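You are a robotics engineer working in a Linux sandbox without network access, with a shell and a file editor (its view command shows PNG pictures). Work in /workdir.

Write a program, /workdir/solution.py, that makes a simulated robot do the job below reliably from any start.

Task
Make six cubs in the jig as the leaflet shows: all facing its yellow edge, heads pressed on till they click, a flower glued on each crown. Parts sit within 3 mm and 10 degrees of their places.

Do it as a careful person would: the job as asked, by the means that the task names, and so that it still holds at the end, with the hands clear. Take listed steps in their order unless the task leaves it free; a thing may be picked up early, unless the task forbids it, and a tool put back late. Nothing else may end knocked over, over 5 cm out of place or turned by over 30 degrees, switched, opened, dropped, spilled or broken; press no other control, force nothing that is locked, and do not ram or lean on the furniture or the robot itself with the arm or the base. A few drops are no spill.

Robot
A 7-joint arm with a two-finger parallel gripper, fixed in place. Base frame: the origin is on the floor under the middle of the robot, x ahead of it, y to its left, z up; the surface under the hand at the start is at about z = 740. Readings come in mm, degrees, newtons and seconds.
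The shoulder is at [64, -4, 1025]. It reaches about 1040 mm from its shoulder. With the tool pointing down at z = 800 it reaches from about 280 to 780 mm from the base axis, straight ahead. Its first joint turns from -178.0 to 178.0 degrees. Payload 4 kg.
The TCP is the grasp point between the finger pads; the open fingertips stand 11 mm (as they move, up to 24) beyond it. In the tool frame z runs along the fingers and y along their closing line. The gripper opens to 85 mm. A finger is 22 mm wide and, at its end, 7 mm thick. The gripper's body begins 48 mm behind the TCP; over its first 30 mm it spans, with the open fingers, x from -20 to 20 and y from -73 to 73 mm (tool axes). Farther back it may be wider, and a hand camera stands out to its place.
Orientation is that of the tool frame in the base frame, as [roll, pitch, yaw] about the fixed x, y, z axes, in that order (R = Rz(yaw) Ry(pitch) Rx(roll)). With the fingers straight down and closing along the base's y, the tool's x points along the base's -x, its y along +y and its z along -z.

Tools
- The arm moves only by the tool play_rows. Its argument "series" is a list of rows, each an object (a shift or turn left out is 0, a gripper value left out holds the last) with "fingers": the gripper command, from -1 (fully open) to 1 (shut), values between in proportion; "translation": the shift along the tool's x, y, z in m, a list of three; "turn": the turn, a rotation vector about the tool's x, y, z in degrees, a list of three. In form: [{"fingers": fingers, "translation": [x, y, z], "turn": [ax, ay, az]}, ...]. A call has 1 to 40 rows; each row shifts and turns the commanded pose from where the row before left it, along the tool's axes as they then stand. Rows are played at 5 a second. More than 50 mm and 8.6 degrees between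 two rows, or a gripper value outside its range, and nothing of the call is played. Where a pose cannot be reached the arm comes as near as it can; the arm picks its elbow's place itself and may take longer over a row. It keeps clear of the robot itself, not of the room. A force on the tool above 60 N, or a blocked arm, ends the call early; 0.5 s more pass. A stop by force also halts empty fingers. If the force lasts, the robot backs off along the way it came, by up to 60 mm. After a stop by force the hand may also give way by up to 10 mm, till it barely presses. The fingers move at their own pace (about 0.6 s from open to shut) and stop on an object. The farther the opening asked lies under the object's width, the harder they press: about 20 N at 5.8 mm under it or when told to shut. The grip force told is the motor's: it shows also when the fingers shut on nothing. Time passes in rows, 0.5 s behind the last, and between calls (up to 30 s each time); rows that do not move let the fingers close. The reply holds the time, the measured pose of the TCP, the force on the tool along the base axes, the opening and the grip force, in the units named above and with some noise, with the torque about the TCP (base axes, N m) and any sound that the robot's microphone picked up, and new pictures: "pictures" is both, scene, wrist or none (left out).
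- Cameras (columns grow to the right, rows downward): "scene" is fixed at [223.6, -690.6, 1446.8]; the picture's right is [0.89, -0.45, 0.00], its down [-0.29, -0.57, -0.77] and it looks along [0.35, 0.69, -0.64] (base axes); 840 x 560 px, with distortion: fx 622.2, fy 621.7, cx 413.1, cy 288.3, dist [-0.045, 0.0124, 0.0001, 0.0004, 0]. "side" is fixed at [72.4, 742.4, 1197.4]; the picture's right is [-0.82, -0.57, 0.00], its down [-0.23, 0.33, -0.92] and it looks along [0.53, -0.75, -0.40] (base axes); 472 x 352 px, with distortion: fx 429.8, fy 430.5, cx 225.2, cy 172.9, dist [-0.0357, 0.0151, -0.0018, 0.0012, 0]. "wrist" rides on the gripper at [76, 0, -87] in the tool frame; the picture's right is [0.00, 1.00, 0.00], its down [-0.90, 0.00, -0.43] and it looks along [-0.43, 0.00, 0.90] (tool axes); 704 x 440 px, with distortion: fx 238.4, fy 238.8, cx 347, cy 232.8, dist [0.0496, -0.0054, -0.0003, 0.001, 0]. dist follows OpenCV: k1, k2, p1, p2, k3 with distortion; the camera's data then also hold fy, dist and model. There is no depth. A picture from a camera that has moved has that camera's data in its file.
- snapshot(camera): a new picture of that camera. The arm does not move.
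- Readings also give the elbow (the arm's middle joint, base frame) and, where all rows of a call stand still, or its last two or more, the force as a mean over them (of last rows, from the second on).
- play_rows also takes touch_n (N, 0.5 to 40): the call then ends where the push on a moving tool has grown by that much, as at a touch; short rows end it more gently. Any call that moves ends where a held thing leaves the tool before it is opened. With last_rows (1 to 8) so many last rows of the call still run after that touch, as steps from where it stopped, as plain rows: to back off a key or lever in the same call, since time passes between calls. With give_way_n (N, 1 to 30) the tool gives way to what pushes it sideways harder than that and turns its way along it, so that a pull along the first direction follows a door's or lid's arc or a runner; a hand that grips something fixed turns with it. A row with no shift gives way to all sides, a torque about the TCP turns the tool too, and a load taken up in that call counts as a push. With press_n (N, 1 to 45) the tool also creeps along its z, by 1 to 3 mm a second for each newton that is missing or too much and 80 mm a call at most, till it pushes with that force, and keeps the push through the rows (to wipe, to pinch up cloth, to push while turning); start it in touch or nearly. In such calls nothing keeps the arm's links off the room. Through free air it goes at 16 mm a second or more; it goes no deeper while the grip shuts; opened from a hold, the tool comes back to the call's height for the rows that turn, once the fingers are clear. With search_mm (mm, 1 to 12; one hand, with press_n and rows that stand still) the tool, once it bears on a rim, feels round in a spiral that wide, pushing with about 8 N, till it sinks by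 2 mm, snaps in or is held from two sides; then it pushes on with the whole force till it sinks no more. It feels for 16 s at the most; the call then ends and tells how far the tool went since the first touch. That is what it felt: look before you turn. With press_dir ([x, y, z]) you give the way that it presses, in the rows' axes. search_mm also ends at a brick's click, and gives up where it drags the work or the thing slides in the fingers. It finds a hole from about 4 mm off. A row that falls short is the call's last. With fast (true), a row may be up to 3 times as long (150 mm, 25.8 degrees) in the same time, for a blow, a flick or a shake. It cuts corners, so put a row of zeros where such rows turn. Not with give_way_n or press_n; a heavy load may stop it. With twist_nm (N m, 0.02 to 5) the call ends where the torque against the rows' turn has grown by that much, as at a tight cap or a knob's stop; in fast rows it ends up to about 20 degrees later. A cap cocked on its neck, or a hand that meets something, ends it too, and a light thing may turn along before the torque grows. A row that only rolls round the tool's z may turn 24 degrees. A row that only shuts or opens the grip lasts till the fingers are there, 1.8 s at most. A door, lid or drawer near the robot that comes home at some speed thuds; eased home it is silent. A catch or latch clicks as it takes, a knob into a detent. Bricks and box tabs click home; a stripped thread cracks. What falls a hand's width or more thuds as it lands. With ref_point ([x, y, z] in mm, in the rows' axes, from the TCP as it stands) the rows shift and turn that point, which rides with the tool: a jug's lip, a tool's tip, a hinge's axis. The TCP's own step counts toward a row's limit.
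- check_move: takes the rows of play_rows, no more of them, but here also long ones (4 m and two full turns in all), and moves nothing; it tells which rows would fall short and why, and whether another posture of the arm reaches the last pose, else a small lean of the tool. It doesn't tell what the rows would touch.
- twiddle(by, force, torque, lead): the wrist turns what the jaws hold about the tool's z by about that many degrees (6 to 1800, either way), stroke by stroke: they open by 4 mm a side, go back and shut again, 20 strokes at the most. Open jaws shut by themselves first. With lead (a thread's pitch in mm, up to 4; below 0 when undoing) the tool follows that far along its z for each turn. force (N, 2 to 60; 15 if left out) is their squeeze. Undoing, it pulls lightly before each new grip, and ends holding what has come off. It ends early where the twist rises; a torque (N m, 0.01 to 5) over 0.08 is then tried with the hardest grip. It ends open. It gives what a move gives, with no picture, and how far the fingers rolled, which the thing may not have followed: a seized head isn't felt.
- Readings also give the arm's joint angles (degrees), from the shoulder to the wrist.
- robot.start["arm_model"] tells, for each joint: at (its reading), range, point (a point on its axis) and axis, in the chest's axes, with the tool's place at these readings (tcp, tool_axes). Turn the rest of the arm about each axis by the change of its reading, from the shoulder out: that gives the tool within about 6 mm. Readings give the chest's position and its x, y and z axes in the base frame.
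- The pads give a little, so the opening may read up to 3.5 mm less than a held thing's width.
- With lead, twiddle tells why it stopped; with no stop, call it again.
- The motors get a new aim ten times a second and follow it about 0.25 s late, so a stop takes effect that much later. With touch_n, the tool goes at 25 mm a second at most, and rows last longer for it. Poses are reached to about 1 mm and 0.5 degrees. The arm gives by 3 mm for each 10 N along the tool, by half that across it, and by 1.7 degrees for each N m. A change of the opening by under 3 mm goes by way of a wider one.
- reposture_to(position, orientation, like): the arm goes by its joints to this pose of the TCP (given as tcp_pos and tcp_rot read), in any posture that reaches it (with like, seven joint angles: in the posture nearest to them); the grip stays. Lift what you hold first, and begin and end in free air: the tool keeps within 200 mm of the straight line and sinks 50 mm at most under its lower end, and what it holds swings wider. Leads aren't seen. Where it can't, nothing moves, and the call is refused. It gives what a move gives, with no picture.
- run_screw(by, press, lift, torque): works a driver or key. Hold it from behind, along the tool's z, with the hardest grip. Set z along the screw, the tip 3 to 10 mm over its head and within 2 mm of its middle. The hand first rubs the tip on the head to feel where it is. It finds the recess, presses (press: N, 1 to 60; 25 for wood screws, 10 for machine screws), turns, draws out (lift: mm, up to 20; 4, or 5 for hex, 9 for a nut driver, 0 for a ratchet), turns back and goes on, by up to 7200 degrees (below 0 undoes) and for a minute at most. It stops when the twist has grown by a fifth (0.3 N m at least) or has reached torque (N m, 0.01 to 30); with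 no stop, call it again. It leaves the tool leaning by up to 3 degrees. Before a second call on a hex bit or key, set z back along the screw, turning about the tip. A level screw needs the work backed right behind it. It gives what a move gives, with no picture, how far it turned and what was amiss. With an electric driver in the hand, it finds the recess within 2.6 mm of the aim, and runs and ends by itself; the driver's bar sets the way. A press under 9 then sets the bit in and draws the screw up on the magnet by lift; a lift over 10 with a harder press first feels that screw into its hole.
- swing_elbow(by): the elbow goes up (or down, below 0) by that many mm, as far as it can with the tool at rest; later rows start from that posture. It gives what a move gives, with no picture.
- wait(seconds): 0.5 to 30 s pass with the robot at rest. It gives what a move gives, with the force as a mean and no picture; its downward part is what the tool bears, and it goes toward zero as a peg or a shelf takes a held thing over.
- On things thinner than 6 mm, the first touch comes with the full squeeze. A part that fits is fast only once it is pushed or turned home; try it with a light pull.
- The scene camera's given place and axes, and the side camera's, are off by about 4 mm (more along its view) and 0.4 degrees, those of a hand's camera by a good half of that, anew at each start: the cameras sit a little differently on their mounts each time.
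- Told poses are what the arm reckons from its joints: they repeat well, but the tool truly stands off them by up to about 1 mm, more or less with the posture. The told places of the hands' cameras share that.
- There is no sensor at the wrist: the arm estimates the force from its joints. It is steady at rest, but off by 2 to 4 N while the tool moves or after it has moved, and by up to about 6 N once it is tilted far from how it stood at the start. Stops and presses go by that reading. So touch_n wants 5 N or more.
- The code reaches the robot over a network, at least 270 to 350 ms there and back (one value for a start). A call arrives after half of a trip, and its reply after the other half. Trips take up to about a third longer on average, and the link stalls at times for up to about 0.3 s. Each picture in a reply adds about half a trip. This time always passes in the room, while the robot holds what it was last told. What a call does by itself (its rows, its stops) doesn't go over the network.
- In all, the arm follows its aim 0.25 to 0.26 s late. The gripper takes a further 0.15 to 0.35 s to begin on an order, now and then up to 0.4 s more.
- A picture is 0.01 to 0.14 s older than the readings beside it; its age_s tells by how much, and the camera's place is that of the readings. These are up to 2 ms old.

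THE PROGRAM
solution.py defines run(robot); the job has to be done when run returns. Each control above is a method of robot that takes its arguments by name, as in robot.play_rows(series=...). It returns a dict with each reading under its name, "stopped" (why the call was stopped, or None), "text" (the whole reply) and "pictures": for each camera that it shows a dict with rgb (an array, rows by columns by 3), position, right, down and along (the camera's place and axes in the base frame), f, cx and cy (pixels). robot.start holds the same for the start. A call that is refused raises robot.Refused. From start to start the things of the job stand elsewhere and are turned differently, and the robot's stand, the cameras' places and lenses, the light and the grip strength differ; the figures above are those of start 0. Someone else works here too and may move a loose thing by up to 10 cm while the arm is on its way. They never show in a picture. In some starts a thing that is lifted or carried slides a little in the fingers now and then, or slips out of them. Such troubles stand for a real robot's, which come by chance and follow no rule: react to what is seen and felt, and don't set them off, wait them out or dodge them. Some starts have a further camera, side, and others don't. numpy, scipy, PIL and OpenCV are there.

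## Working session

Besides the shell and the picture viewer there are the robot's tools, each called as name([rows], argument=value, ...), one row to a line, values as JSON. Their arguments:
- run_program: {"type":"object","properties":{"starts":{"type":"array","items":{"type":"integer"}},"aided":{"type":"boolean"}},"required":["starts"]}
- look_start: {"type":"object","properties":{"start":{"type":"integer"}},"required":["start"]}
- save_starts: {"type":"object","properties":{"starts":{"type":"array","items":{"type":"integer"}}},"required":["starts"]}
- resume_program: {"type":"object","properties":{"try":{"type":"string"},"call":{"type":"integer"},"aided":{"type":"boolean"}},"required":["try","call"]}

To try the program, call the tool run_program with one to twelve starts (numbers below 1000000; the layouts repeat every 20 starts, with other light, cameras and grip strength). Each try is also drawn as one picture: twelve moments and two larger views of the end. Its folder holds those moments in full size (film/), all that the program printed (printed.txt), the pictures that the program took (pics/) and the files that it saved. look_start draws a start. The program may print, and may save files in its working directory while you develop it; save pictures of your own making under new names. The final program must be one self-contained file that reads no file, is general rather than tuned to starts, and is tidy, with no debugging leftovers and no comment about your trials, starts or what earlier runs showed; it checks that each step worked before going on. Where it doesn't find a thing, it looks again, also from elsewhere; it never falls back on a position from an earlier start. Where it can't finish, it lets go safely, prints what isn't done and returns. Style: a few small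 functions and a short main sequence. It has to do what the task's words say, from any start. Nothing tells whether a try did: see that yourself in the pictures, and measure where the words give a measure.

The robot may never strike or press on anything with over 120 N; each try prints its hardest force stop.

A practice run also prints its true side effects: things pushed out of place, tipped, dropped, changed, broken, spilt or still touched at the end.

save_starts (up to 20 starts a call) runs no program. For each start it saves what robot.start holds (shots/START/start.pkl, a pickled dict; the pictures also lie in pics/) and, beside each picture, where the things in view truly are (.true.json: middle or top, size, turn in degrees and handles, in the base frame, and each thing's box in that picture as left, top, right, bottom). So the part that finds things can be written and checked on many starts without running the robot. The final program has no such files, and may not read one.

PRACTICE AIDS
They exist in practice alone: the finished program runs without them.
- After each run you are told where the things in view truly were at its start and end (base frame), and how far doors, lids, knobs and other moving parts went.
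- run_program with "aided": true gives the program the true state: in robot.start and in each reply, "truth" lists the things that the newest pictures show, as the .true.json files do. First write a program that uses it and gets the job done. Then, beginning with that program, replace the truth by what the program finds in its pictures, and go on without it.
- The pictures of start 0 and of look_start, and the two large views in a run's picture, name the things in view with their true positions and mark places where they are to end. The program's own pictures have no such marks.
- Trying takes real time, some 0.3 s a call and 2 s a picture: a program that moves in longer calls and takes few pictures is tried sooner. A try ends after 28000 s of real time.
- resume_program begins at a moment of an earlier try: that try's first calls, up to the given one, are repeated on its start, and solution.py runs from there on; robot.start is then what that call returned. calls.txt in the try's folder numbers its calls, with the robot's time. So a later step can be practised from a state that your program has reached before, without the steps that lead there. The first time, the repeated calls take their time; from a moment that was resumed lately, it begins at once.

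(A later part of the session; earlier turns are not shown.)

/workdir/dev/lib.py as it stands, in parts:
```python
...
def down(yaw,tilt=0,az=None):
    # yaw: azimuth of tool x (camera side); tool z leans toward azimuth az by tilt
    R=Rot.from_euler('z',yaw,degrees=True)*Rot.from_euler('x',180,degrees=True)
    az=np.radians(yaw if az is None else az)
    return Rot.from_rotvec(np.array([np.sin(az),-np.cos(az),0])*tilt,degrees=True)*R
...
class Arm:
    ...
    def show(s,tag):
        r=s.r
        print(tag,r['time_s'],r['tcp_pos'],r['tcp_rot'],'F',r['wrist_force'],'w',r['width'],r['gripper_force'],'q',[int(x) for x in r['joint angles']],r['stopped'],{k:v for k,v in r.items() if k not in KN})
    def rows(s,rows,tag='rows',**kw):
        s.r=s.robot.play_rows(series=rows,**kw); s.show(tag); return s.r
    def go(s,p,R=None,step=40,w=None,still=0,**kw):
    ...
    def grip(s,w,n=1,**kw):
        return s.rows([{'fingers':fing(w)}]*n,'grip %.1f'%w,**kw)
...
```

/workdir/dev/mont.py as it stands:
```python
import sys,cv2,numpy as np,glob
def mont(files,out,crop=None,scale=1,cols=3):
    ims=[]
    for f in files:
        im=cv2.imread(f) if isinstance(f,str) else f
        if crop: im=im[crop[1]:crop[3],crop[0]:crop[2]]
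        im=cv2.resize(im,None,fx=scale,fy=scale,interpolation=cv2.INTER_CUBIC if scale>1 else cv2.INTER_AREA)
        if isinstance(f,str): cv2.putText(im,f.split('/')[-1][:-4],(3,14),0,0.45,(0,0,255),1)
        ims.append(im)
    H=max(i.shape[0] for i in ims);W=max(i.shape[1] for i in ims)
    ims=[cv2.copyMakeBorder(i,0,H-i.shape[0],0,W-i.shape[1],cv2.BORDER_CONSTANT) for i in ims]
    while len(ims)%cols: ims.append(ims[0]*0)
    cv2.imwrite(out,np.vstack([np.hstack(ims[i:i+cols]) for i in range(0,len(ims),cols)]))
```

resume_program(try="runs/005_start0", call=82, aided=true)

```text
start 0: the program ran to its end; ended at 157 s after 22 calls; force stops 0; side effects: cub glue is still touched; picture: runs/006_start0/film.png
truly, at the start (base frame, mm): large cub body middle [703.0, 250.0, 759.0], turned -179.0 degrees; large flower middle [729.0, -33.0, 748.0], turned 48.0 degrees; large cub body middle [806.0, 329.0, 755.0], turned 12.0 degrees; large flower middle [789.0, 209.0, 744.0], turned -137.0 degrees; large cub body middle [547.0, 348.0, 755.0], turned -67.0 degrees; large flower middle [839.0, 104.0, 744.0], turned 167.0 degrees; large cub body middle [530.0, 422.0, 755.0], turned -16.0 degrees; large flower middle [448.0, 151.0, 744.0], turned -120.0 degrees; large cub body middle [610.0, 178.0, 755.0], turned 19.0 degrees; large flower middle [785.0, 273.0, 744.0], turned 130.0 degrees; large cub body middle [514.0, 92.0, 755.0], turned -94.0 degrees; large flower middle [417.0, -120.0, 744.0], turned 51.0 degrees; large cub head middle [493.0, -100.0, 754.0], turned -122.0 degrees; large cub head middle [645.0, -414.0, 754.0], turned -38.0 degrees; large cub head middle [710.0, -146.0, 758.0], turned 49.0 degrees; large cub head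 middle [620.0, -189.0, 758.0], turned 56.0 degrees
truly, at the end (base frame, mm): large cub body middle [703.0, 250.0, 759.0], turned -179.0 degrees; large flower middle [729.0, -33.0, 748.0], turned 48.0 degrees; large cub body middle [806.0, 329.0, 755.0], turned 12.0 degrees; large flower middle [789.0, 209.0, 744.0], turned -137.0 degrees; large cub body middle [594.0, 40.0, 769.0], turned -90.0 degrees; large flower middle [839.0, 104.0, 744.0], turned 167.0 degrees; large cub body middle [530.0, 422.0, 755.0], turned -16.0 degrees; large flower middle [448.0, 151.0, 744.0], turned -120.0 degrees; large cub body middle [610.0, 178.0, 755.0], turned 19.0 degrees; large flower middle [785.0, 273.0, 744.0], turned 130.0 degrees; large cub body middle [594.0, 105.0, 769.0], turned -90.0 degrees; large flower middle [417.0, -120.0, 744.0], turned 51.0 degrees; large cub head middle [594.0, 105.0, 791.0], turned -90.0 degrees; large cub head middle [645.0, -414.0, 754.0], turned -38.0 degrees; large cub head middle [710.0, -146.0, 758.0], turned 49.0 degrees; large cub head middle [620.0, -189.0, 758.0], turned 56.0 degrees
6, 62, 40, 95] None {}
rows 133.7 [588.9, 106.5, 896.5] [-179.9, 27.1, 166.1] F [-0.3, -3.4, 1.5] w 36.5 5.2 q [-5, 33, -36, 106, 63, 39, 94] None {}
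grip 33.0 135.4 [589.0, 106.5, 896.4] [-179.9, 27.1, 166.0] F [-0.5, -3.4, 1.3] w 36.5 7.5 q [-5, 33, -36, 106, 63, 39, 94] None {'mean force': [-0.37, -3.34, 1.51]}
wait 137.4 [589.1, 106.5, 896.4] [-179.9, 27.1, 166.0] F [-0.3, -3.2, 1.4] w 36.5 7.4 q [-5, 33, -36, 106, 63, 39, 94] None {'mean force': [-0.43, -3.36, 1.44]}
grip 32.0 139.4 [589.1, 106.5, 896.3] [-179.9, 27.1, 166.0] F [-0.4, -3.3, 1.4] w 36.5 11.9 q [-5, 33, -36, 106, 63, 39, 94] None {'mean force': [-0.45, -3.35, 1.43]}
wait 141.4 [589.1, 106.5, 896.3] [-179.9, 27.1, 166.0] F [-0.3, -3.2, 1.3] w 36.5 11.7 q [-5, 33, -36, 106, 63, 39, 94] None {'mean force': [-0.32, -3.39, 1.39]}
grip 31.0 142.9 [589.1, 106.5, 896.3] [-179.9, 27.1, 166.0] F [-0.2, -3.3, 1.7] w 36.5 11.5 q [-5, 33, -36, 106, 63, 39, 94] None {'mean force': [-0.39, -3.24, 1.58]}
wait 144.9 [589.1, 106.5, 896.3] [-179.9, 27.1, 166.0] F [-0.4, -3.1, 1.7] w 36.5 11.0 q [-5, 33, -36, 106, 63, 39, 94] None {'mean force': [-0.42, -2.99, 1.69]}
grip 30.0 146.8 [589.1, 106.5, 896.2] [-179.9, 27.1, 166.0] F [-0.4, -2.9, 1.9] w 36.5 15.4 q [-5, 33, -36, 106, 63, 39, 94] None {'mean force': [-0.41, -3.0, 1.81]}
wait 148.8 [589.1, 106.5, 896.3] [-179.9, 27.1, 166.0] F [-0.7, -2.6, 1.5] w 36.5 14.9 q [-5, 33, -36, 106, 63, 39, 94] None {'mean force': [-0.5, -2.91, 1.73]}
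grip 0.0 150.8 [589.1, 106.5, 896.2] [-179.9, 27.1, 166.0] F [-0.5, -2.7, 1.5] w 36.5 19.4 q [-5, 33, -36, 106, 63, 39, 94] None {'mean force': [-0.58, -2.67, 1.45]}
wait 152.8 [589.1, 106.5, 896.2] [-179.9, 27.1, 166.0] F [-0.9, -2.6, 1.4] w 36.5 19.6 q [-5, 33, -36, 106, 63, 39, 94] None {'mean force': [-0.8, -2.61, 1.4]}
grip 34.0 155.0 [589.2, 106.5, 896.1] [-179.9, 27.1, 166.0] F [-1.0, -2.6, 1.7] w 36.5 3.8 q [-5, 33, -36, 106, 63, 39, 94] None {'mean force': [-0.81, -2.62, 1.47]}
rows 156.3 [588.5, 106.6, 916.9] [-179.9, 27.1, 166.0] F [-1.2, -3.5, 0.4] w 36.5 4.2 q [-6, 31, -38, 105, 59, 41, 98] None {}
time_s: 156.3
tcp_pos: [588.5, 106.6, 916.9]
tcp_rot: [-179.9, 27.1, 166.0]
wrist_force: [-1.2, -3.5, 0.4]
wrist_torque: [0.25, -0.44, 0.24]
width: 36.5
gripper_force: 4.2
joint angles: [-6.9, 31.6, -38.5, 105.3, 59.6, 41.8, 98.4]
elbow: [274.1, -33.1, 1385.1]
joints allow a turn about the tool's z of: [360.0, -80.0]
chest position: [0.2, -0.0, 1024.7]
chest axes: [[1.0, 0.0, 0.0], [0.0, 1.0, 0.0], [0.0, 0.0, 1.0]]
```

```bash
cd /workdir/dev; head -5 ../runs/006_start0/printed.txt | cut -c1-100; python3 -c "
from mont import *
F=sorted(glob.glob('../runs/006_start0/pics/*wrist.png'))
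print(len(F))
mont(F[1:],'a.png',cols=6,crop=(312,135,382,215),scale=4)
"
```

```text
rows 128.0 [589.1, 106.6, 897.4] [-179.9, 27.1, 166.0] F [-1.9, -1.9, 1.0] w 36.5 4.7 q [-5, 33, -36
rows 129.6 [589.2, 106.5, 895.1] [-179.9, 27.1, 166.1] F [-2.0, -2.5, 1.6] w 36.5 5.4 q [-5, 33, -36
rows 131.0 [588.6, 107.1, 893.2] [-179.9, 27.1, 166.1] F [-1.4, -3.6, 1.5] w 36.5 5.1 q [-5, 33, -36
rows 132.4 [589.2, 106.4, 903.5] [-179.9, 27.1, 166.0] F [-1.1, -2.6, -1.0] w 36.5 4.4 q [-6, 32, -3
rows 133.7 [588.9, 106.5, 896.5] [-179.9, 27.1, 166.1] F [-0.3, -3.4, 1.5] w 36.5 5.2 q [-5, 33, -36
18
```

View /workdir/dev/a.png

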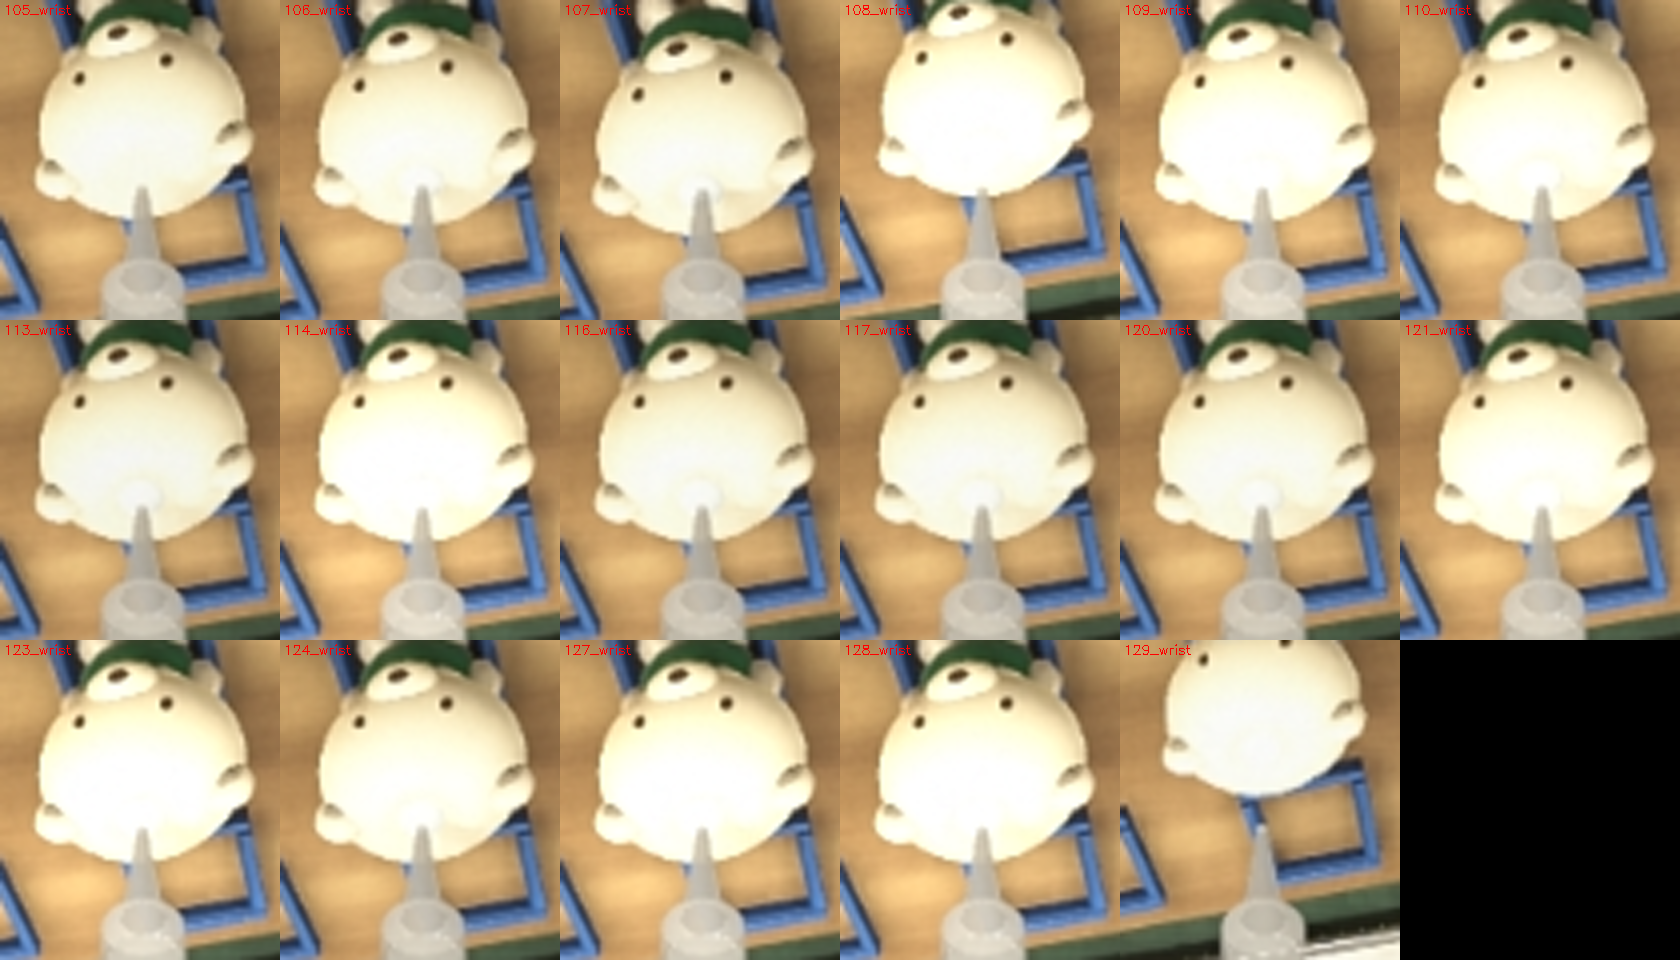

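```bash
cd /workdir/dev; python3 -c "
from mont import *
F=sorted(glob.glob('../runs/006_start0/pics/*wrist.png'))
ims=[]
for f in [F[i] for i in (1,2,3,4,5,6,7,9,11,14,16,17)]:
    im=cv2.imread(f)[135:205,317:377].astype(float)
    d=np.clip((im[...,0]-im[...,2]+45)*5,0,255).astype(np.uint8)
    im=cv2.resize(cv2.cvtColor(d,cv2.COLOR_GRAY2BGR),None,fx=4,fy=4,interpolation=cv2.INTER_CUBIC);cv2.putText(im,f[-13:-10],(3,14),0,0.5,(0,0,255),1);ims.append(im)
mont(ims,'a.png',cols=6)
"
```

```text
(no output)
```

View /workdir/dev/a.png

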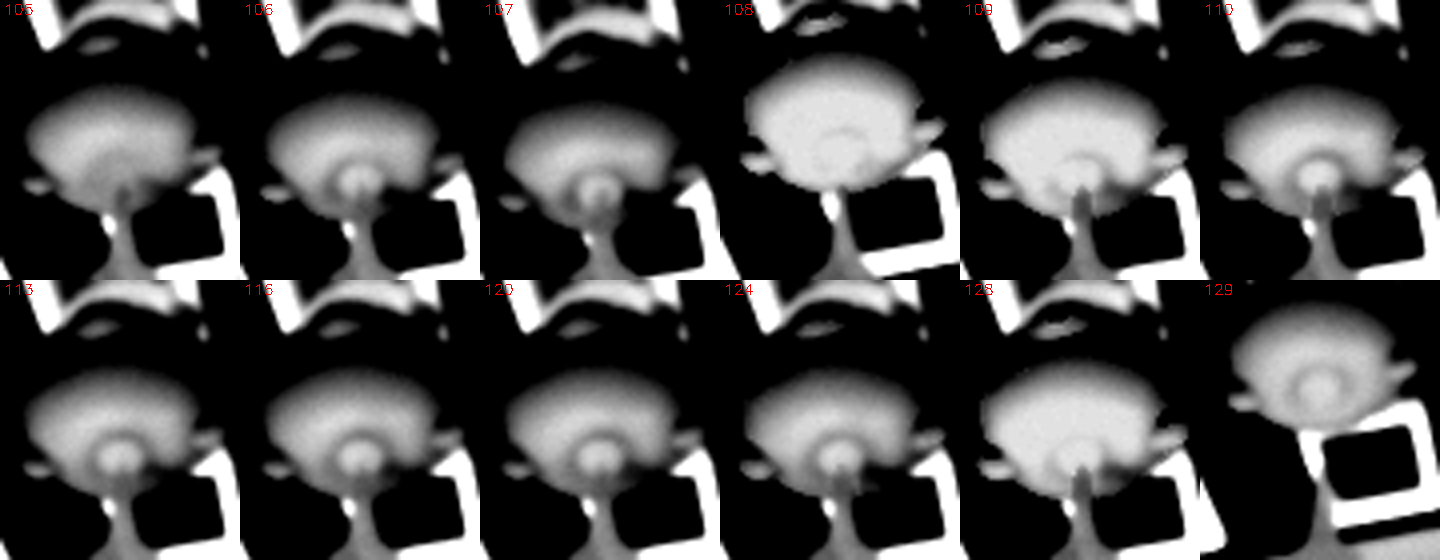

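```bash
cd /workdir; cat > solution.py <<'EOF'
import sys; sys.path.insert(0,'/workdir/dev')
from lib import *
def run(robot):
    a=Arm(robot)
    G=np.array([815.3,-211.3,843.]); R=down(166.3,27,-13.7)
    T=G-R.apply([0,0,12])
    a.go([600,100,950],R)
    a.go(T+[0,0,85],R,w=0,pictures='wrist')
    a.go(T+[0,0,12],R,step=15)
    a.go(T+[0,0,-3],R,step=3,touch_n=6,pictures='wrist')
    a.grip(55)
    a.go(T-R.apply([0,0,60]),R,pictures='wrist')
    a.go([600,0,950],down(90))
    a.go([594,105,850],down(54),w=32,pictures='wrist')
    F=np.array([448,151,0])+np.array([np.cos(np.radians(-30+0)),np.sin(np.radians(-30)),0])*0
    a.go(F+[0,0,850],down(24))
    a.go(F+[0,0,790],pictures='wrist')
    a.go(F+[0,0,765.5],step=10,still=1)
    a.grip(0,pictures='wrist')
    a.go(F+[0,0,860])
    a.go([594,105,850],down(54),pictures='wrist')
    a.go([594,105,835],still=1)
    a.go([594,105,825],step=1,touch_n=5,pictures='wrist')
    a.r=robot.wait(seconds=7);a.show('wait')
    a.go([594,105,860],step=5,pictures='both')
EOF
```

```text
(no output)
```

resume_program(try="runs/006_start0", call=104, aided=true)

```text
start 0: the program ran to its end; ended at 198 s after 18 calls; force stops 0; side effects: cub flower is still touched; picture: runs/007_start0/film.png
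truly, at the start (base frame, mm): large cub body middle [703.0, 250.0, 759.0], turned -179.0 degrees; large flower middle [729.0, -33.0, 748.0], turned 48.0 degrees; large cub body middle [806.0, 329.0, 755.0], turned 12.0 degrees; large flower middle [789.0, 209.0, 744.0], turned -137.0 degrees; large cub body middle [547.0, 348.0, 755.0], turned -67.0 degrees; large flower middle [839.0, 104.0, 744.0], turned 167.0 degrees; large cub body middle [530.0, 422.0, 755.0], turned -16.0 degrees; large flower middle [448.0, 151.0, 744.0], turned -120.0 degrees; large cub body middle [610.0, 178.0, 755.0], turned 19.0 degrees; large flower middle [785.0, 273.0, 744.0], turned 130.0 degrees; large cub body middle [514.0, 92.0, 755.0], turned -94.0 degrees; large flower middle [417.0, -120.0, 744.0], turned 51.0 degrees; large cub head middle [493.0, -100.0, 754.0], turned -122.0 degrees; large cub head middle [645.0, -414.0, 754.0], turned -38.0 degrees; large cub head middle [710.0, -146.0, 758.0], turned 49.0 degrees; large cub head middle [620.0, -189.0, 758.0], turned 56.0 degrees
truly, at the end (base frame, mm): large cub body middle [703.0, 250.0, 759.0], turned -179.0 degrees; large flower middle [729.0, -33.0, 748.0], turned 48.0 degrees; large cub body middle [806.0, 329.0, 755.0], turned 12.0 degrees; large flower middle [789.0, 209.0, 744.0], turned -137.0 degrees; large cub body middle [594.0, 40.0, 769.0], turned -90.0 degrees; large flower middle [839.0, 104.0, 744.0], turned 167.0 degrees; large cub body middle [530.0, 422.0, 755.0], turned -16.0 degrees; large flower middle [594.0, 104.0, 838.0], turned -90.0 degrees; large cub body middle [610.0, 178.0, 755.0], turned 19.0 degrees; large flower middle [785.0, 273.0, 744.0], turned 130.0 degrees; large cub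 body middle [594.0, 105.0, 769.0], turned -90.0 degrees; large flower middle [417.0, -120.0, 744.0], turned 51.0 degrees; large cub head middle [594.0, 105.0, 791.0], turned -90.0 degrees; large cub head middle [645.0, -414.0, 754.0], turned -38.0 degrees; large cub head middle [710.0, -146.0, 758.0], turned 49.0 degrees; large cub head middle [620.0, -189.0, 758.0], turned 56.0 degrees
8, 156] None {}
go [ 810.  -210.   850.7] 164.7 [809.7, -209.7, 853.0] [180.0, 27.3, 166.7] F [-1.1, -2.2, 2.7] w 36.5 17.7 q [-32, 63, -43, 56, 51, 47, 156] None {}
grip 55.0 166.3 [809.5, -209.8, 850.7] [179.8, 26.7, 166.6] F [-1.4, -2.8, 1.5] w 55.2 0.0 q [-32, 63, -43, 56, 50, 47, 157] None {'mean force': [-1.69, -2.51, 2.34]}
go [ 783.5 -203.6  907.2] 167.5 [783.0, -204.3, 908.5] [179.9, 27.2, 166.2] F [-0.1, -1.8, 1.6] w 55.2 0.1 q [-35, 56, -46, 61, 50, 50, 155] None {}
go [600.   0. 950.] 171.4 [600.9, 0.1, 948.0] [-179.9, 0.1, 89.9] F [0.0, -2.9, 0.0] w 55.2 0.0 q [-17, 40, -33, 73, 21, 72, 73] None {}
go [594. 105. 850.] 173.2 [594.7, 105.1, 849.8] [179.7, 0.1, 53.9] F [-1.8, -1.5, 1.7] w 32.0 0.1 q [-1, 44, -22, 81, 19, 57, 28] None {}
go [448. 151. 850.] 175.2 [447.3, 150.7, 851.1] [-179.8, -0.1, 24.3] F [-1.4, -2.5, 0.5] w 32.0 0.1 q [9, 30, -16, 108, 11, 42, -7] None {}
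go [448. 151. 790.] 176.5 [447.5, 150.6, 789.5] [-179.7, 0.0, 23.9] F [-0.4, -2.0, 0.3] w 32.0 0.0 q [11, 37, -13, 111, 14, 33, -10] None {}
go [448.  151.  765.5] 178.3 [448.6, 150.7, 766.0] [179.9, 0.4, 23.9] F [-1.6, -1.5, -0.6] w 32.0 0.1 q [13, 40, -11, 111, 15, 30, -11] None {}
grip 0.0 179.7 [448.5, 150.8, 766.1] [179.9, 0.3, 23.9] F [-2.0, -0.9, -0.9] w 19.5 19.7 q [13, 40, -11, 111, 15, 30, -11] None {'mean force': [-1.93, -1.12, -0.8]}
go [448. 151. 860.] 181.5 [447.5, 151.0, 860.5] [179.9, 0.0, 23.8] F [0.7, -2.1, 0.4] w 19.5 20.1 q [10, 29, -15, 107, 11, 44, -7] None {}
go [594. 105. 850.] 183.1 [594.8, 105.0, 849.0] [179.8, -0.1, 54.2] F [-2.5, -0.9, 0.8] w 19.5 20.6 q [-1, 45, -23, 81, 19, 57, 28] None {}
go [594. 105. 835.] 184.5 [594.3, 105.8, 835.7] [-179.8, -0.1, 54.2] F [0.3, -1.1, 1.4] w 19.5 20.2 q [-1, 46, -22, 81, 19, 56, 28] None {}
go [594. 105. 825.] 187.1 [593.6, 105.7, 831.3] [-179.9, 0.0, 53.7] F [0.1, -1.8, 1.3] w 19.5 20.1 q [-1, 46, -22, 82, 19, 55, 27] stopped in row 9: the force on the tool changed by as much as was asked; the commanded pose now lies on the row's line, as far along as the tool got {'stopped in row 9': "the force on the tool changed by as much as was asked; the commanded pose now lies on the row's line, as far along as the tool got"}
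wait 195.1 [593.7, 105.7, 831.3] [-179.8, -0.1, 53.7] F [-0.2, -1.6, 1.4] w 19.5 19.7 q [-1, 46, -22, 82, 19, 55, 27] None {'mean force': [0.01, -1.66, 1.16]}
go [594. 105. 860.] 197.1 [594.1, 105.2, 860.5] [179.5, 0.3, 54.2] F [-0.4, -1.6, -1.2] w 19.5 19.4 q [-1, 44, -23, 80, 19, 59, 28] None {}
```

```bash
cd /workdir/dev; cat ../runs/007_start0/calls.txt | tail -8; python3 -c "
from mont import *
F=sorted(glob.glob('../runs/007_start0/pics/*wrist.png'))
print(len(F))
mont(F[1:],'a.png',cols=5,crop=(287,170,407,320),scale=2.6)
"
```

```text
115 178.3 s play_rows
116 179.7 s play_rows
117 181.5 s play_rows
118 183.1 s play_rows
119 184.5 s play_rows
120 187.1 s play_rows
121 195.1 s wait
122 197.1 s play_rows
10
```

View /workdir/dev/a.png

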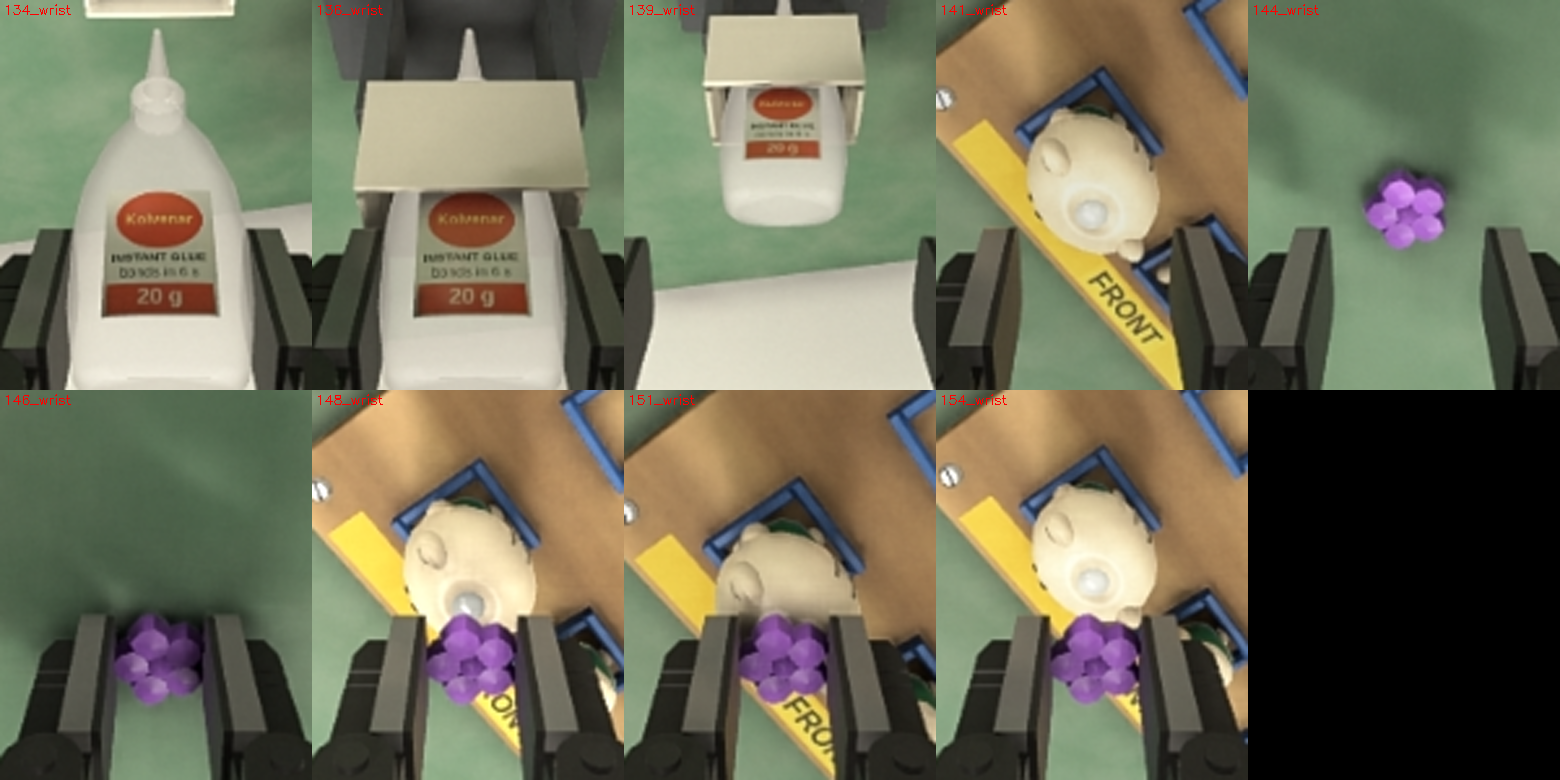

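```bash
cd /workdir; cat > solution.py <<'EOF'
import sys; sys.path.insert(0,'/workdir/dev')
from lib import *
def run(robot):
    a=Arm(robot)
    a.rows([{'translation':[0,0,0.0025]}],pictures='wrist')
    for k in range(3):
        a.r=robot.wait(seconds=2);a.show('wait')
    a.rows([{'translation':[0,0,-0.002]}]*10,pictures='wrist')
EOF
```

```text
(no output)
```

resume_program(try="runs/007_start0", call=120, aided=true)

```text
start 0: the program ran to its end; ended at 200 s after 5 calls; force stops 0; side effects: cub flower is still touched; picture: runs/008_start0/film.png
truly, at the start (base frame, mm): large cub body middle [703.0, 250.0, 759.0], turned -179.0 degrees; large flower middle [729.0, -33.0, 748.0], turned 48.0 degrees; large cub body middle [806.0, 329.0, 755.0], turned 12.0 degrees; large flower middle [789.0, 209.0, 744.0], turned -137.0 degrees; large cub body middle [547.0, 348.0, 755.0], turned -67.0 degrees; large flower middle [839.0, 104.0, 744.0], turned 167.0 degrees; large cub body middle [530.0, 422.0, 755.0], turned -16.0 degrees; large flower middle [448.0, 151.0, 744.0], turned -120.0 degrees; large cub body middle [610.0, 178.0, 755.0], turned 19.0 degrees; large flower middle [785.0, 273.0, 744.0], turned 130.0 degrees; large cub body middle [514.0, 92.0, 755.0], turned -94.0 degrees; large flower middle [417.0, -120.0, 744.0], turned 51.0 degrees; large cub head middle [493.0, -100.0, 754.0], turned -122.0 degrees; large cub head middle [645.0, -414.0, 754.0], turned -38.0 degrees; large cub head middle [710.0, -146.0, 758.0], turned 49.0 degrees; large cub head middle [620.0, -189.0, 758.0], turned 56.0 degrees
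truly, at the end (base frame, mm): large cub body middle [703.0, 250.0, 759.0], turned -179.0 degrees; large flower middle [729.0, -33.0, 748.0], turned 48.0 degrees; large cub body middle [806.0, 329.0, 755.0], turned 12.0 degrees; large flower middle [789.0, 209.0, 744.0], turned -137.0 degrees; large cub body middle [594.0, 40.0, 769.0], turned -90.0 degrees; large flower middle [839.0, 104.0, 744.0], turned 167.0 degrees; large cub body middle [530.0, 422.0, 755.0], turned -16.0 degrees; large flower middle [593.0, 105.0, 827.0], turned -90.0 degrees; large cub body middle [610.0, 178.0, 755.0], turned 19.0 degrees; large flower middle [785.0, 273.0, 744.0], turned 130.0 degrees; large cub body middle [593.0, 104.0, 769.0], turned -90.0 degrees; large flower middle [417.0, -120.0, 744.0], turned 51.0 degrees; large cub head middle [593.0, 104.0, 791.0], turned -90.0 degrees; large cub head middle [645.0, -414.0, 754.0], turned -38.0 degrees; large cub head middle [710.0, -146.0, 758.0], turned 49.0 degrees; large cub head middle [620.0, -189.0, 758.0], turned 56.0 degrees
rows 188.3 [594.0, 105.5, 831.3] [-179.9, -0.1, 53.7] F [-1.5, -2.1, 5.4] w 19.5 19.0 q [-1, 46, -22, 82, 19, 55, 27] None {}
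wait 191.2 [594.1, 105.7, 831.2] [-179.9, -0.1, 53.7] F [-1.0, -2.2, 5.4] w 19.5 19.6 q [-1, 46, -22, 82, 19, 55, 27] None {'mean force': [-1.28, -2.08, 5.47]}
wait 194.1 [594.2, 105.6, 831.1] [-179.9, -0.1, 53.7] F [-0.9, -2.0, 5.6] w 19.5 20.1 q [-1, 46, -22, 82, 19, 55, 27] None {'mean force': [-0.97, -2.11, 5.51]}
wait 196.9 [594.2, 105.7, 831.1] [-179.9, -0.1, 53.7] F [-0.8, -2.1, 5.4] w 19.5 20.2 q [-1, 46, -22, 82, 19, 55, 27] None {'mean force': [-0.94, -2.1, 5.51]}
rows 199.7 [593.6, 105.3, 848.7] [-179.8, -0.1, 53.7] F [0.2, -1.5, 0.4] w 19.5 20.2 q [-1, 45, -23, 81, 18, 57, 28] None {}
```

```bash
cd /workdir; cat > solution.py <<'EOF'
import sys; sys.path.insert(0,'/workdir/dev')
from lib import *
def run(robot):
    a=Arm(robot)
    G=np.array([815.3,-211.3,843.]); R=down(166.3,27,-13.7)
    T=G-R.apply([0,0,12])
    a.go([588.7,106.3,893.5],R,still=5)
    a.go([600,100,945],R,step=49)
    a.go(T+[0,0,85],R,step=49)
    a.go(T,R,step=20)
    a.grip(55)
    a.go(T-R.apply([0,0,60]),R,step=49)
    F=np.array([448,151,0])
    a.go(F+[0,0,850],down(96),w=32,step=49)
    a.go(F+[0,0,765.5],step=25,still=1)
    a.grip(0)
    a.go(F+[0,0,850],step=49)
    a.go([594,105,840],down(126),step=49)
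    a.go([594,105,828],step=4,pictures='wrist')
    a.r=robot.wait(seconds=7);a.show('wait')
    a.rows([{'translation':[0,0,-0.002]}]*10,pictures='wrist')
    print([t for t in a.r['truth'] if abs(t['centre'][0]-594)+abs(t['centre'][1]-105)<8])
    a.go([594,105,828],step=2)
    a.grip(30)
    a.r=robot.wait(seconds=20);a.show('wait')
    a.grip(0,pictures='wrist')
    print([t for t in a.r['truth'] if abs(t['centre'][0]-594)+abs(t['centre'][1]-105)<8])
    a.rows([{'translation':[0,0,-0.002]}]*10,pictures='wrist')
    print([t for t in a.r['truth'] if abs(t['centre'][0]-594)+abs(t['centre'][1]-105)<8])
EOF
```

```text
(no output)
```

resume_program(try="runs/005_start0", call=82, aided=true)

```text
start 0: the program ran to its end; ended at 192 s after 19 calls; force stops 0; side effects: cub flower is still touched; picture: runs/009_start0/film.png
truly, at the start (base frame, mm): large cub body middle [703.0, 250.0, 759.0], turned -179.0 degrees; large flower middle [729.0, -33.0, 748.0], turned 48.0 degrees; large cub body middle [806.0, 329.0, 755.0], turned 12.0 degrees; large flower middle [789.0, 209.0, 744.0], turned -137.0 degrees; large cub body middle [547.0, 348.0, 755.0], turned -67.0 degrees; large flower middle [839.0, 104.0, 744.0], turned 167.0 degrees; large cub body middle [530.0, 422.0, 755.0], turned -16.0 degrees; large flower middle [448.0, 151.0, 744.0], turned -120.0 degrees; large cub body middle [610.0, 178.0, 755.0], turned 19.0 degrees; large flower middle [785.0, 273.0, 744.0], turned 130.0 degrees; large cub body middle [514.0, 92.0, 755.0], turned -94.0 degrees; large flower middle [417.0, -120.0, 744.0], turned 51.0 degrees; large cub head middle [493.0, -100.0, 754.0], turned -122.0 degrees; large cub head middle [645.0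, -414.0, 754.0], turned -38.0 degrees; large cub head middle [710.0, -146.0, 758.0], turned 49.0 degrees; large cub head middle [620.0, -189.0, 758.0], turned 56.0 degrees
truly, at the end (base frame, mm): large cub body middle [703.0, 250.0, 759.0], turned -179.0 degrees; large flower middle [729.0, -33.0, 748.0], turned 48.0 degrees; large cub body middle [806.0, 329.0, 755.0], turned 12.0 degrees; large flower middle [789.0, 209.0, 744.0], turned -137.0 degrees; large cub body middle [594.0, 40.0, 769.0], turned -90.0 degrees; large flower middle [839.0, 104.0, 744.0], turned 167.0 degrees; large cub body middle [530.0, 422.0, 755.0], turned -16.0 degrees; large flower middle [594.0, 104.0, 826.0], turned -91.0 degrees; large cub body middle [610.0, 178.0, 755.0], turned 19.0 degrees; large flower middle [785.0, 273.0, 744.0], turned 130.0 degrees; large cub body middle [593.0, 104.0, 786.0], turned -90.0 degrees; large flower middle [417.0, -120.0, 744.0], turned 51.0 degrees; large cub head middle [593.0, 104.0, 808.0], turned -90.0 degrees; large cub head middle [645.0, -414.0, 754.0], turned -38.0 degrees; large cub head middle [710.0, -146.0, 758.0], turned 49.0 degrees; large cub head middle [620.0, -189.0, 758.0], turned 56.0 degrees
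, 81, 27, 58, 94] None {}
go [594. 105. 828.] 150.0 [594.5, 105.3, 831.5] [179.9, 0.1, 126.1] F [-2.0, -1.0, 5.3] w 19.5 20.3 q [-6, 48, -31, 81, 27, 57, 94] None {}
wait 158.0 [594.5, 105.1, 831.5] [179.9, 0.2, 126.1] F [-1.8, -1.3, 4.5] w 19.5 20.0 q [-6, 48, -31, 81, 27, 57, 94] None {'mean force': [-1.87, -1.09, 4.79]}
rows 161.6 [594.4, 104.6, 848.0] [-179.9, 0.0, 126.0] F [-2.9, -1.6, -1.3] w 19.5 20.2 q [-6, 47, -32, 80, 26, 59, 95] None {}
[{'name': 'large flower', 'centre': [595.0, 104.0, 825.0], 'size': [21.0, 20.0, 8.0], 'yaw': -91.0, 'tilt': 0, 'foot_top_z': [821.0, 829.0]}, {'name': 'large cub body', 'centre': [593.0, 104.0, 785.0], 'size': [33.0, 25.0, 30.0], 'yaw': -90.0, 'tilt': 0, 'foot_top_z': [770.0, 801.0]}, {'name': 'large cub head', 'centre': [593.0, 104.0, 807.0], 'size': [41.0, 35.0, 29.0], 'yaw': -90.0, 'tilt': 0, 'foot_top_z': [792.0, 822.0]}]
go [594. 105. 828.] 164.8 [594.7, 105.2, 831.5] [-180.0, 0.2, 126.0] F [-2.6, -2.1, 5.3] w 19.5 20.2 q [-5, 48, -31, 81, 27, 57, 94] None {}
grip 30.0 166.6 [594.7, 105.1, 831.6] [-179.9, 0.1, 126.0] F [-2.5, -1.5, -0.3] w 29.5 0.0 q [-6, 48, -31, 81, 27, 57, 94] None {'mean force': [-2.53, -1.6, 0.17]}
wait 187.4 [594.7, 105.1, 831.7] [-179.9, 0.1, 126.0] F [-2.2, -1.3, -0.5] w 29.5 0.0 q [-6, 48, -31, 81, 27, 57, 94] None {'mean force': [-2.32, -1.22, -0.32]}
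grip 0.0 188.8 [594.7, 105.2, 831.7] [-179.9, 0.1, 126.0] F [-2.2, -1.4, -0.6] w 19.5 20.0 q [-6, 48, -31, 81, 27, 57, 94] None {'mean force': [-2.17, -1.29, -0.62]}
[{'name': 'large flower', 'centre': [595.0, 105.0, 809.0], 'size': [21.0, 20.0, 8.0], 'yaw': -91.0, 'tilt': 0, 'foot_top_z': [805.0, 813.0]}, {'name': 'large cub body', 'centre': [594.0, 104.0, 769.0], 'size': [33.0, 25.0, 30.0], 'yaw': -90.0, 'tilt': 0, 'foot_top_z': [754.0, 785.0]}, {'name': 'large cub head', 'centre': [593.0, 105.0, 791.0], 'size': [41.0, 35.0, 29.0], 'yaw': -90.0, 'tilt': 0, 'foot_top_z': [776.0, 805.0]}]
rows 191.8 [594.3, 105.3, 848.8] [-179.9, 0.1, 126.1] F [0.0, -2.3, -0.3] w 19.5 20.1 q [-6, 47, -31, 80, 26, 59, 95] None {}
[{'name': 'large flower', 'centre': [594.0, 104.0, 826.0], 'size': [21.0, 20.0, 8.0], 'yaw': -90.0, 'tilt': 0, 'foot_top_z': [822.0, 830.0]}, {'name': 'large cub body', 'centre': [593.0, 104.0, 786.0], 'size': [33.0, 25.0, 30.0], 'yaw': -90.0, 'tilt': 1, 'foot_top_z': [771.0, 802.0]}, {'name': 'large cub head', 'centre': [593.0, 104.0, 808.0], 'size': [41.0, 35.0, 29.0], 'yaw': -90.0, 'tilt': 1, 'foot_top_z': [793.0, 823.0]}]
```

```bash
cd /workdir
cat runs/009_start0/calls.txt | sed -n '82,95p' | tr '\n' ';'; cat > solution.py <<'EOF'
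import sys; sys.path.insert(0,'/workdir/dev')
from lib import *
def run(robot):
    a=Arm(robot)
    a.r=robot.wait(seconds=21);a.show('wait')
    a.go([594,105,828],down(126),step=4)
    a.r=robot.wait(seconds=7);a.show('wait')
    a.rows([{'translation':[0,0,-0.002]}]*10)
EOF
```

```text
82 126.5 s play_rows;83 128.8 s play_rows;84 130.1 s play_rows;85 132.6 s play_rows;86 134.4 s play_rows;87 136.1 s play_rows;88 137.3 s play_rows;89 141.0 s play_rows;90 143.6 s play_rows;91 145.0 s play_rows;92 146.2 s play_rows;93 148.6 s play_rows;94 150.0 s play_rows;95 158.0 s wait;
```

resume_program(try="runs/009_start0", call=93, aided=true)

```text
start 0: the program ran to its end; ended at 183 s after 4 calls; force stops 0; side effects: cub flower is still touched; picture: runs/010_start0/film.png
truly, at the start (base frame, mm): large cub body middle [703.0, 250.0, 759.0], turned -179.0 degrees; large flower middle [729.0, -33.0, 748.0], turned 48.0 degrees; large cub body middle [806.0, 329.0, 755.0], turned 12.0 degrees; large flower middle [789.0, 209.0, 744.0], turned -137.0 degrees; large cub body middle [547.0, 348.0, 755.0], turned -67.0 degrees; large flower middle [839.0, 104.0, 744.0], turned 167.0 degrees; large cub body middle [530.0, 422.0, 755.0], turned -16.0 degrees; large flower middle [448.0, 151.0, 744.0], turned -120.0 degrees; large cub body middle [610.0, 178.0, 755.0], turned 19.0 degrees; large flower middle [785.0, 273.0, 744.0], turned 130.0 degrees; large cub body middle [514.0, 92.0, 755.0], turned -94.0 degrees; large flower middle [417.0, -120.0, 744.0], turned 51.0 degrees; large cub head middle [493.0, -100.0, 754.0], turned -122.0 degrees; large cub head middle [645.0, -414.0, 754.0], turned -38.0 degrees; large cub head middle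 [710.0, -146.0, 758.0], turned 49.0 degrees; large cub head middle [620.0, -189.0, 758.0], turned 56.0 degrees
truly, at the end (base frame, mm): large cub body middle [703.0, 250.0, 759.0], turned -179.0 degrees; large flower middle [729.0, -33.0, 748.0], turned 48.0 degrees; large cub body middle [806.0, 329.0, 755.0], turned 12.0 degrees; large flower middle [789.0, 209.0, 744.0], turned -137.0 degrees; large cub body middle [594.0, 40.0, 769.0], turned -90.0 degrees; large flower middle [839.0, 104.0, 744.0], turned 167.0 degrees; large cub body middle [530.0, 422.0, 755.0], turned -16.0 degrees; large flower middle [594.0, 104.0, 826.0], turned -90.0 degrees; large cub body middle [610.0, 178.0, 755.0], turned 19.0 degrees; large flower middle [785.0, 273.0, 744.0], turned 130.0 degrees; large cub body middle [594.0, 104.0, 786.0], turned -90.0 degrees; large flower middle [417.0, -120.0, 744.0], turned 51.0 degrees; large cub head middle [593.0, 104.0, 807.0], turned -90.0 degrees; large cub head middle [645.0, -414.0, 754.0], turned -38.0 degrees; large cub head middle [710.0, -146.0, 758.0], turned 49.0 degrees; large cub head middle [620.0, -189.0, 758.0], turned 56.0 degrees
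wait 170.4 [594.0, 106.9, 838.8] [-179.9, 0.1, 126.0] F [-2.2, -1.3, -0.4] w 19.5 19.0 q [-6, 47, -31, 81, 27, 58, 94] None {'mean force': [-2.27, -1.51, -0.31]}
go [594. 105. 828.] 171.8 [594.2, 105.2, 831.4] [-180.0, 0.1, 126.1] F [-3.0, -0.7, 5.2] w 19.5 19.6 q [-6, 48, -31, 81, 27, 57, 94] None {}
wait 179.6 [594.2, 104.7, 831.4] [-180.0, 0.1, 126.1] F [-3.3, -0.6, 5.6] w 19.5 20.1 q [-6, 48, -31, 81, 27, 57, 94] None {'mean force': [-3.17, -0.56, 5.52]}
rows 182.6 [593.7, 104.9, 848.5] [-179.9, 0.1, 126.0] F [-0.2, -1.1, -0.7] w 19.5 19.5 q [-6, 47, -32, 80, 26, 59, 95] None {}
```

```bash
cd /workdir; cat > solution.py <<'EOF'
import sys; sys.path.insert(0,'/workdir/dev')
from lib import *
def run(robot):
    a=Arm(robot)
    a.r=robot.wait(seconds=20)
    a.r=robot.wait(seconds=13);a.show('wait')
    a.go([594,105,828],down(126),step=4)
    a.r=robot.wait(seconds=7);a.show('wait')
    a.rows([{'translation':[0,0,-0.002]}]*10)
EOF
```

```text
(no output)
```

resume_program(try="runs/009_start0", call=93, aided=true)

```text
start 0: the program ran to its end; ended at 196 s after 5 calls; force stops 0; side effects: cub flower is still touched; picture: runs/011_start0/film.png
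truly, at the start (base frame, mm): large cub body middle [703.0, 250.0, 759.0], turned -179.0 degrees; large flower middle [729.0, -33.0, 748.0], turned 48.0 degrees; large cub body middle [806.0, 329.0, 755.0], turned 12.0 degrees; large flower middle [789.0, 209.0, 744.0], turned -137.0 degrees; large cub body middle [547.0, 348.0, 755.0], turned -67.0 degrees; large flower middle [839.0, 104.0, 744.0], turned 167.0 degrees; large cub body middle [530.0, 422.0, 755.0], turned -16.0 degrees; large flower middle [448.0, 151.0, 744.0], turned -120.0 degrees; large cub body middle [610.0, 178.0, 755.0], turned 19.0 degrees; large flower middle [785.0, 273.0, 744.0], turned 130.0 degrees; large cub body middle [514.0, 92.0, 755.0], turned -94.0 degrees; large flower middle [417.0, -120.0, 744.0], turned 51.0 degrees; large cub head middle [493.0, -100.0, 754.0], turned -122.0 degrees; large cub head middle [645.0, -414.0, 754.0], turned -38.0 degrees; large cub head middle [710.0, -146.0, 758.0], turned 49.0 degrees; large cub head middle [620.0, -189.0, 758.0], turned 56.0 degrees
truly, at the end (base frame, mm): large cub body middle [703.0, 250.0, 759.0], turned -179.0 degrees; large flower middle [729.0, -33.0, 748.0], turned 48.0 degrees; large cub body middle [806.0, 329.0, 755.0], turned 12.0 degrees; large flower middle [789.0, 209.0, 744.0], turned -137.0 degrees; large cub body middle [594.0, 40.0, 769.0], turned -90.0 degrees; large flower middle [839.0, 104.0, 744.0], turned 167.0 degrees; large cub body middle [530.0, 422.0, 755.0], turned -16.0 degrees; large flower middle [594.0, 104.0, 825.0], turned -90.0 degrees; large cub body middle [610.0, 178.0, 755.0], turned 19.0 degrees; large flower middle [785.0, 273.0, 744.0], turned 130.0 degrees; large cub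 body middle [594.0, 104.0, 785.0], turned -90.0 degrees; large flower middle [417.0, -120.0, 744.0], turned 51.0 degrees; large cub head middle [594.0, 104.0, 807.0], turned -90.0 degrees; large cub head middle [645.0, -414.0, 754.0], turned -38.0 degrees; large cub head middle [710.0, -146.0, 758.0], turned 49.0 degrees; large cub head middle [620.0, -189.0, 758.0], turned 56.0 degrees
wait 183.2 [594.0, 106.9, 838.8] [-179.9, 0.1, 126.0] F [-2.4, -1.0, -0.6] w 19.5 19.8 q [-6, 47, -31, 81, 27, 58, 94] None {'mean force': [-2.29, -1.15, -0.42]}
go [594. 105. 828.] 184.6 [593.8, 105.3, 831.5] [180.0, 0.1, 126.1] F [-1.5, -1.0, 6.5] w 19.5 20.1 q [-6, 48, -31, 81, 27, 57, 94] None {}
wait 192.4 [593.7, 104.9, 831.6] [180.0, 0.1, 126.1] F [-0.9, -0.6, 5.9] w 19.5 19.5 q [-6, 48, -31, 81, 27, 57, 94] None {'mean force': [-1.21, -0.38, 5.99]}
rows 196.0 [594.3, 104.4, 848.0] [-179.9, 0.0, 126.0] F [-1.9, -1.9, 0.3] w 19.5 19.7 q [-6, 47, -32, 80, 26, 59, 95] None {}
```

```bash
cd /workdir; sed -i 's/wait(seconds=13)/wait(seconds=24)/' solution.py
```

```text
(no output)
```

resume_program(try="runs/009_start0", call=93, aided=true)

```text
start 0: the program ran to its end; ended at 207 s after 5 calls; force stops 0; side effects: cub flower is still touched; picture: runs/012_start0/film.png
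truly, at the start (base frame, mm): large cub body middle [703.0, 250.0, 759.0], turned -179.0 degrees; large flower middle [729.0, -33.0, 748.0], turned 48.0 degrees; large cub body middle [806.0, 329.0, 755.0], turned 12.0 degrees; large flower middle [789.0, 209.0, 744.0], turned -137.0 degrees; large cub body middle [547.0, 348.0, 755.0], turned -67.0 degrees; large flower middle [839.0, 104.0, 744.0], turned 167.0 degrees; large cub body middle [530.0, 422.0, 755.0], turned -16.0 degrees; large flower middle [448.0, 151.0, 744.0], turned -120.0 degrees; large cub body middle [610.0, 178.0, 755.0], turned 19.0 degrees; large flower middle [785.0, 273.0, 744.0], turned 130.0 degrees; large cub body middle [514.0, 92.0, 755.0], turned -94.0 degrees; large flower middle [417.0, -120.0, 744.0], turned 51.0 degrees; large cub head middle [493.0, -100.0, 754.0], turned -122.0 degrees; large cub head middle [645.0, -414.0, 754.0], turned -38.0 degrees; large cub head middle [710.0, -146.0, 758.0], turned 49.0 degrees; large cub head middle [620.0, -189.0, 758.0], turned 56.0 degrees
truly, at the end (base frame, mm): large cub body middle [703.0, 250.0, 759.0], turned -179.0 degrees; large flower middle [729.0, -33.0, 748.0], turned 48.0 degrees; large cub body middle [806.0, 329.0, 755.0], turned 12.0 degrees; large flower middle [789.0, 209.0, 744.0], turned -137.0 degrees; large cub body middle [594.0, 40.0, 769.0], turned -90.0 degrees; large flower middle [839.0, 104.0, 744.0], turned 167.0 degrees; large cub body middle [530.0, 422.0, 755.0], turned -16.0 degrees; large flower middle [594.0, 103.0, 825.0], turned -90.0 degrees; large cub body middle [610.0, 178.0, 755.0], turned 19.0 degrees; large flower middle [785.0, 273.0, 744.0], turned 130.0 degrees; large cub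 body middle [594.0, 104.0, 769.0], turned -90.0 degrees; large flower middle [417.0, -120.0, 744.0], turned 51.0 degrees; large cub head middle [594.0, 104.0, 791.0], turned -90.0 degrees; large cub head middle [645.0, -414.0, 754.0], turned -38.0 degrees; large cub head middle [710.0, -146.0, 758.0], turned 49.0 degrees; large cub head middle [620.0, -189.0, 758.0], turned 56.0 degrees
wait 194.2 [594.0, 106.9, 838.8] [-179.9, 0.1, 126.0] F [-2.0, -1.4, -0.4] w 19.5 19.8 q [-6, 47, -31, 81, 27, 58, 94] None {'mean force': [-2.15, -1.21, -0.43]}
go [594. 105. 828.] 195.6 [593.9, 105.0, 831.5] [179.9, 0.1, 126.1] F [-2.5, -0.1, 6.8] w 19.5 20.1 q [-6, 48, -31, 81, 27, 57, 94] None {}
wait 203.4 [594.1, 104.5, 831.5] [179.9, 0.1, 126.1] F [-2.0, 0.1, 6.2] w 19.5 20.2 q [-6, 48, -31, 81, 27, 57, 94] None {'mean force': [-2.27, -0.06, 6.44]}
rows 207.0 [594.2, 104.3, 848.0] [-179.9, 0.1, 126.0] F [-2.2, 0.4, -1.1] w 19.5 19.9 q [-6, 47, -32, 80, 26, 59, 95] None {}
```

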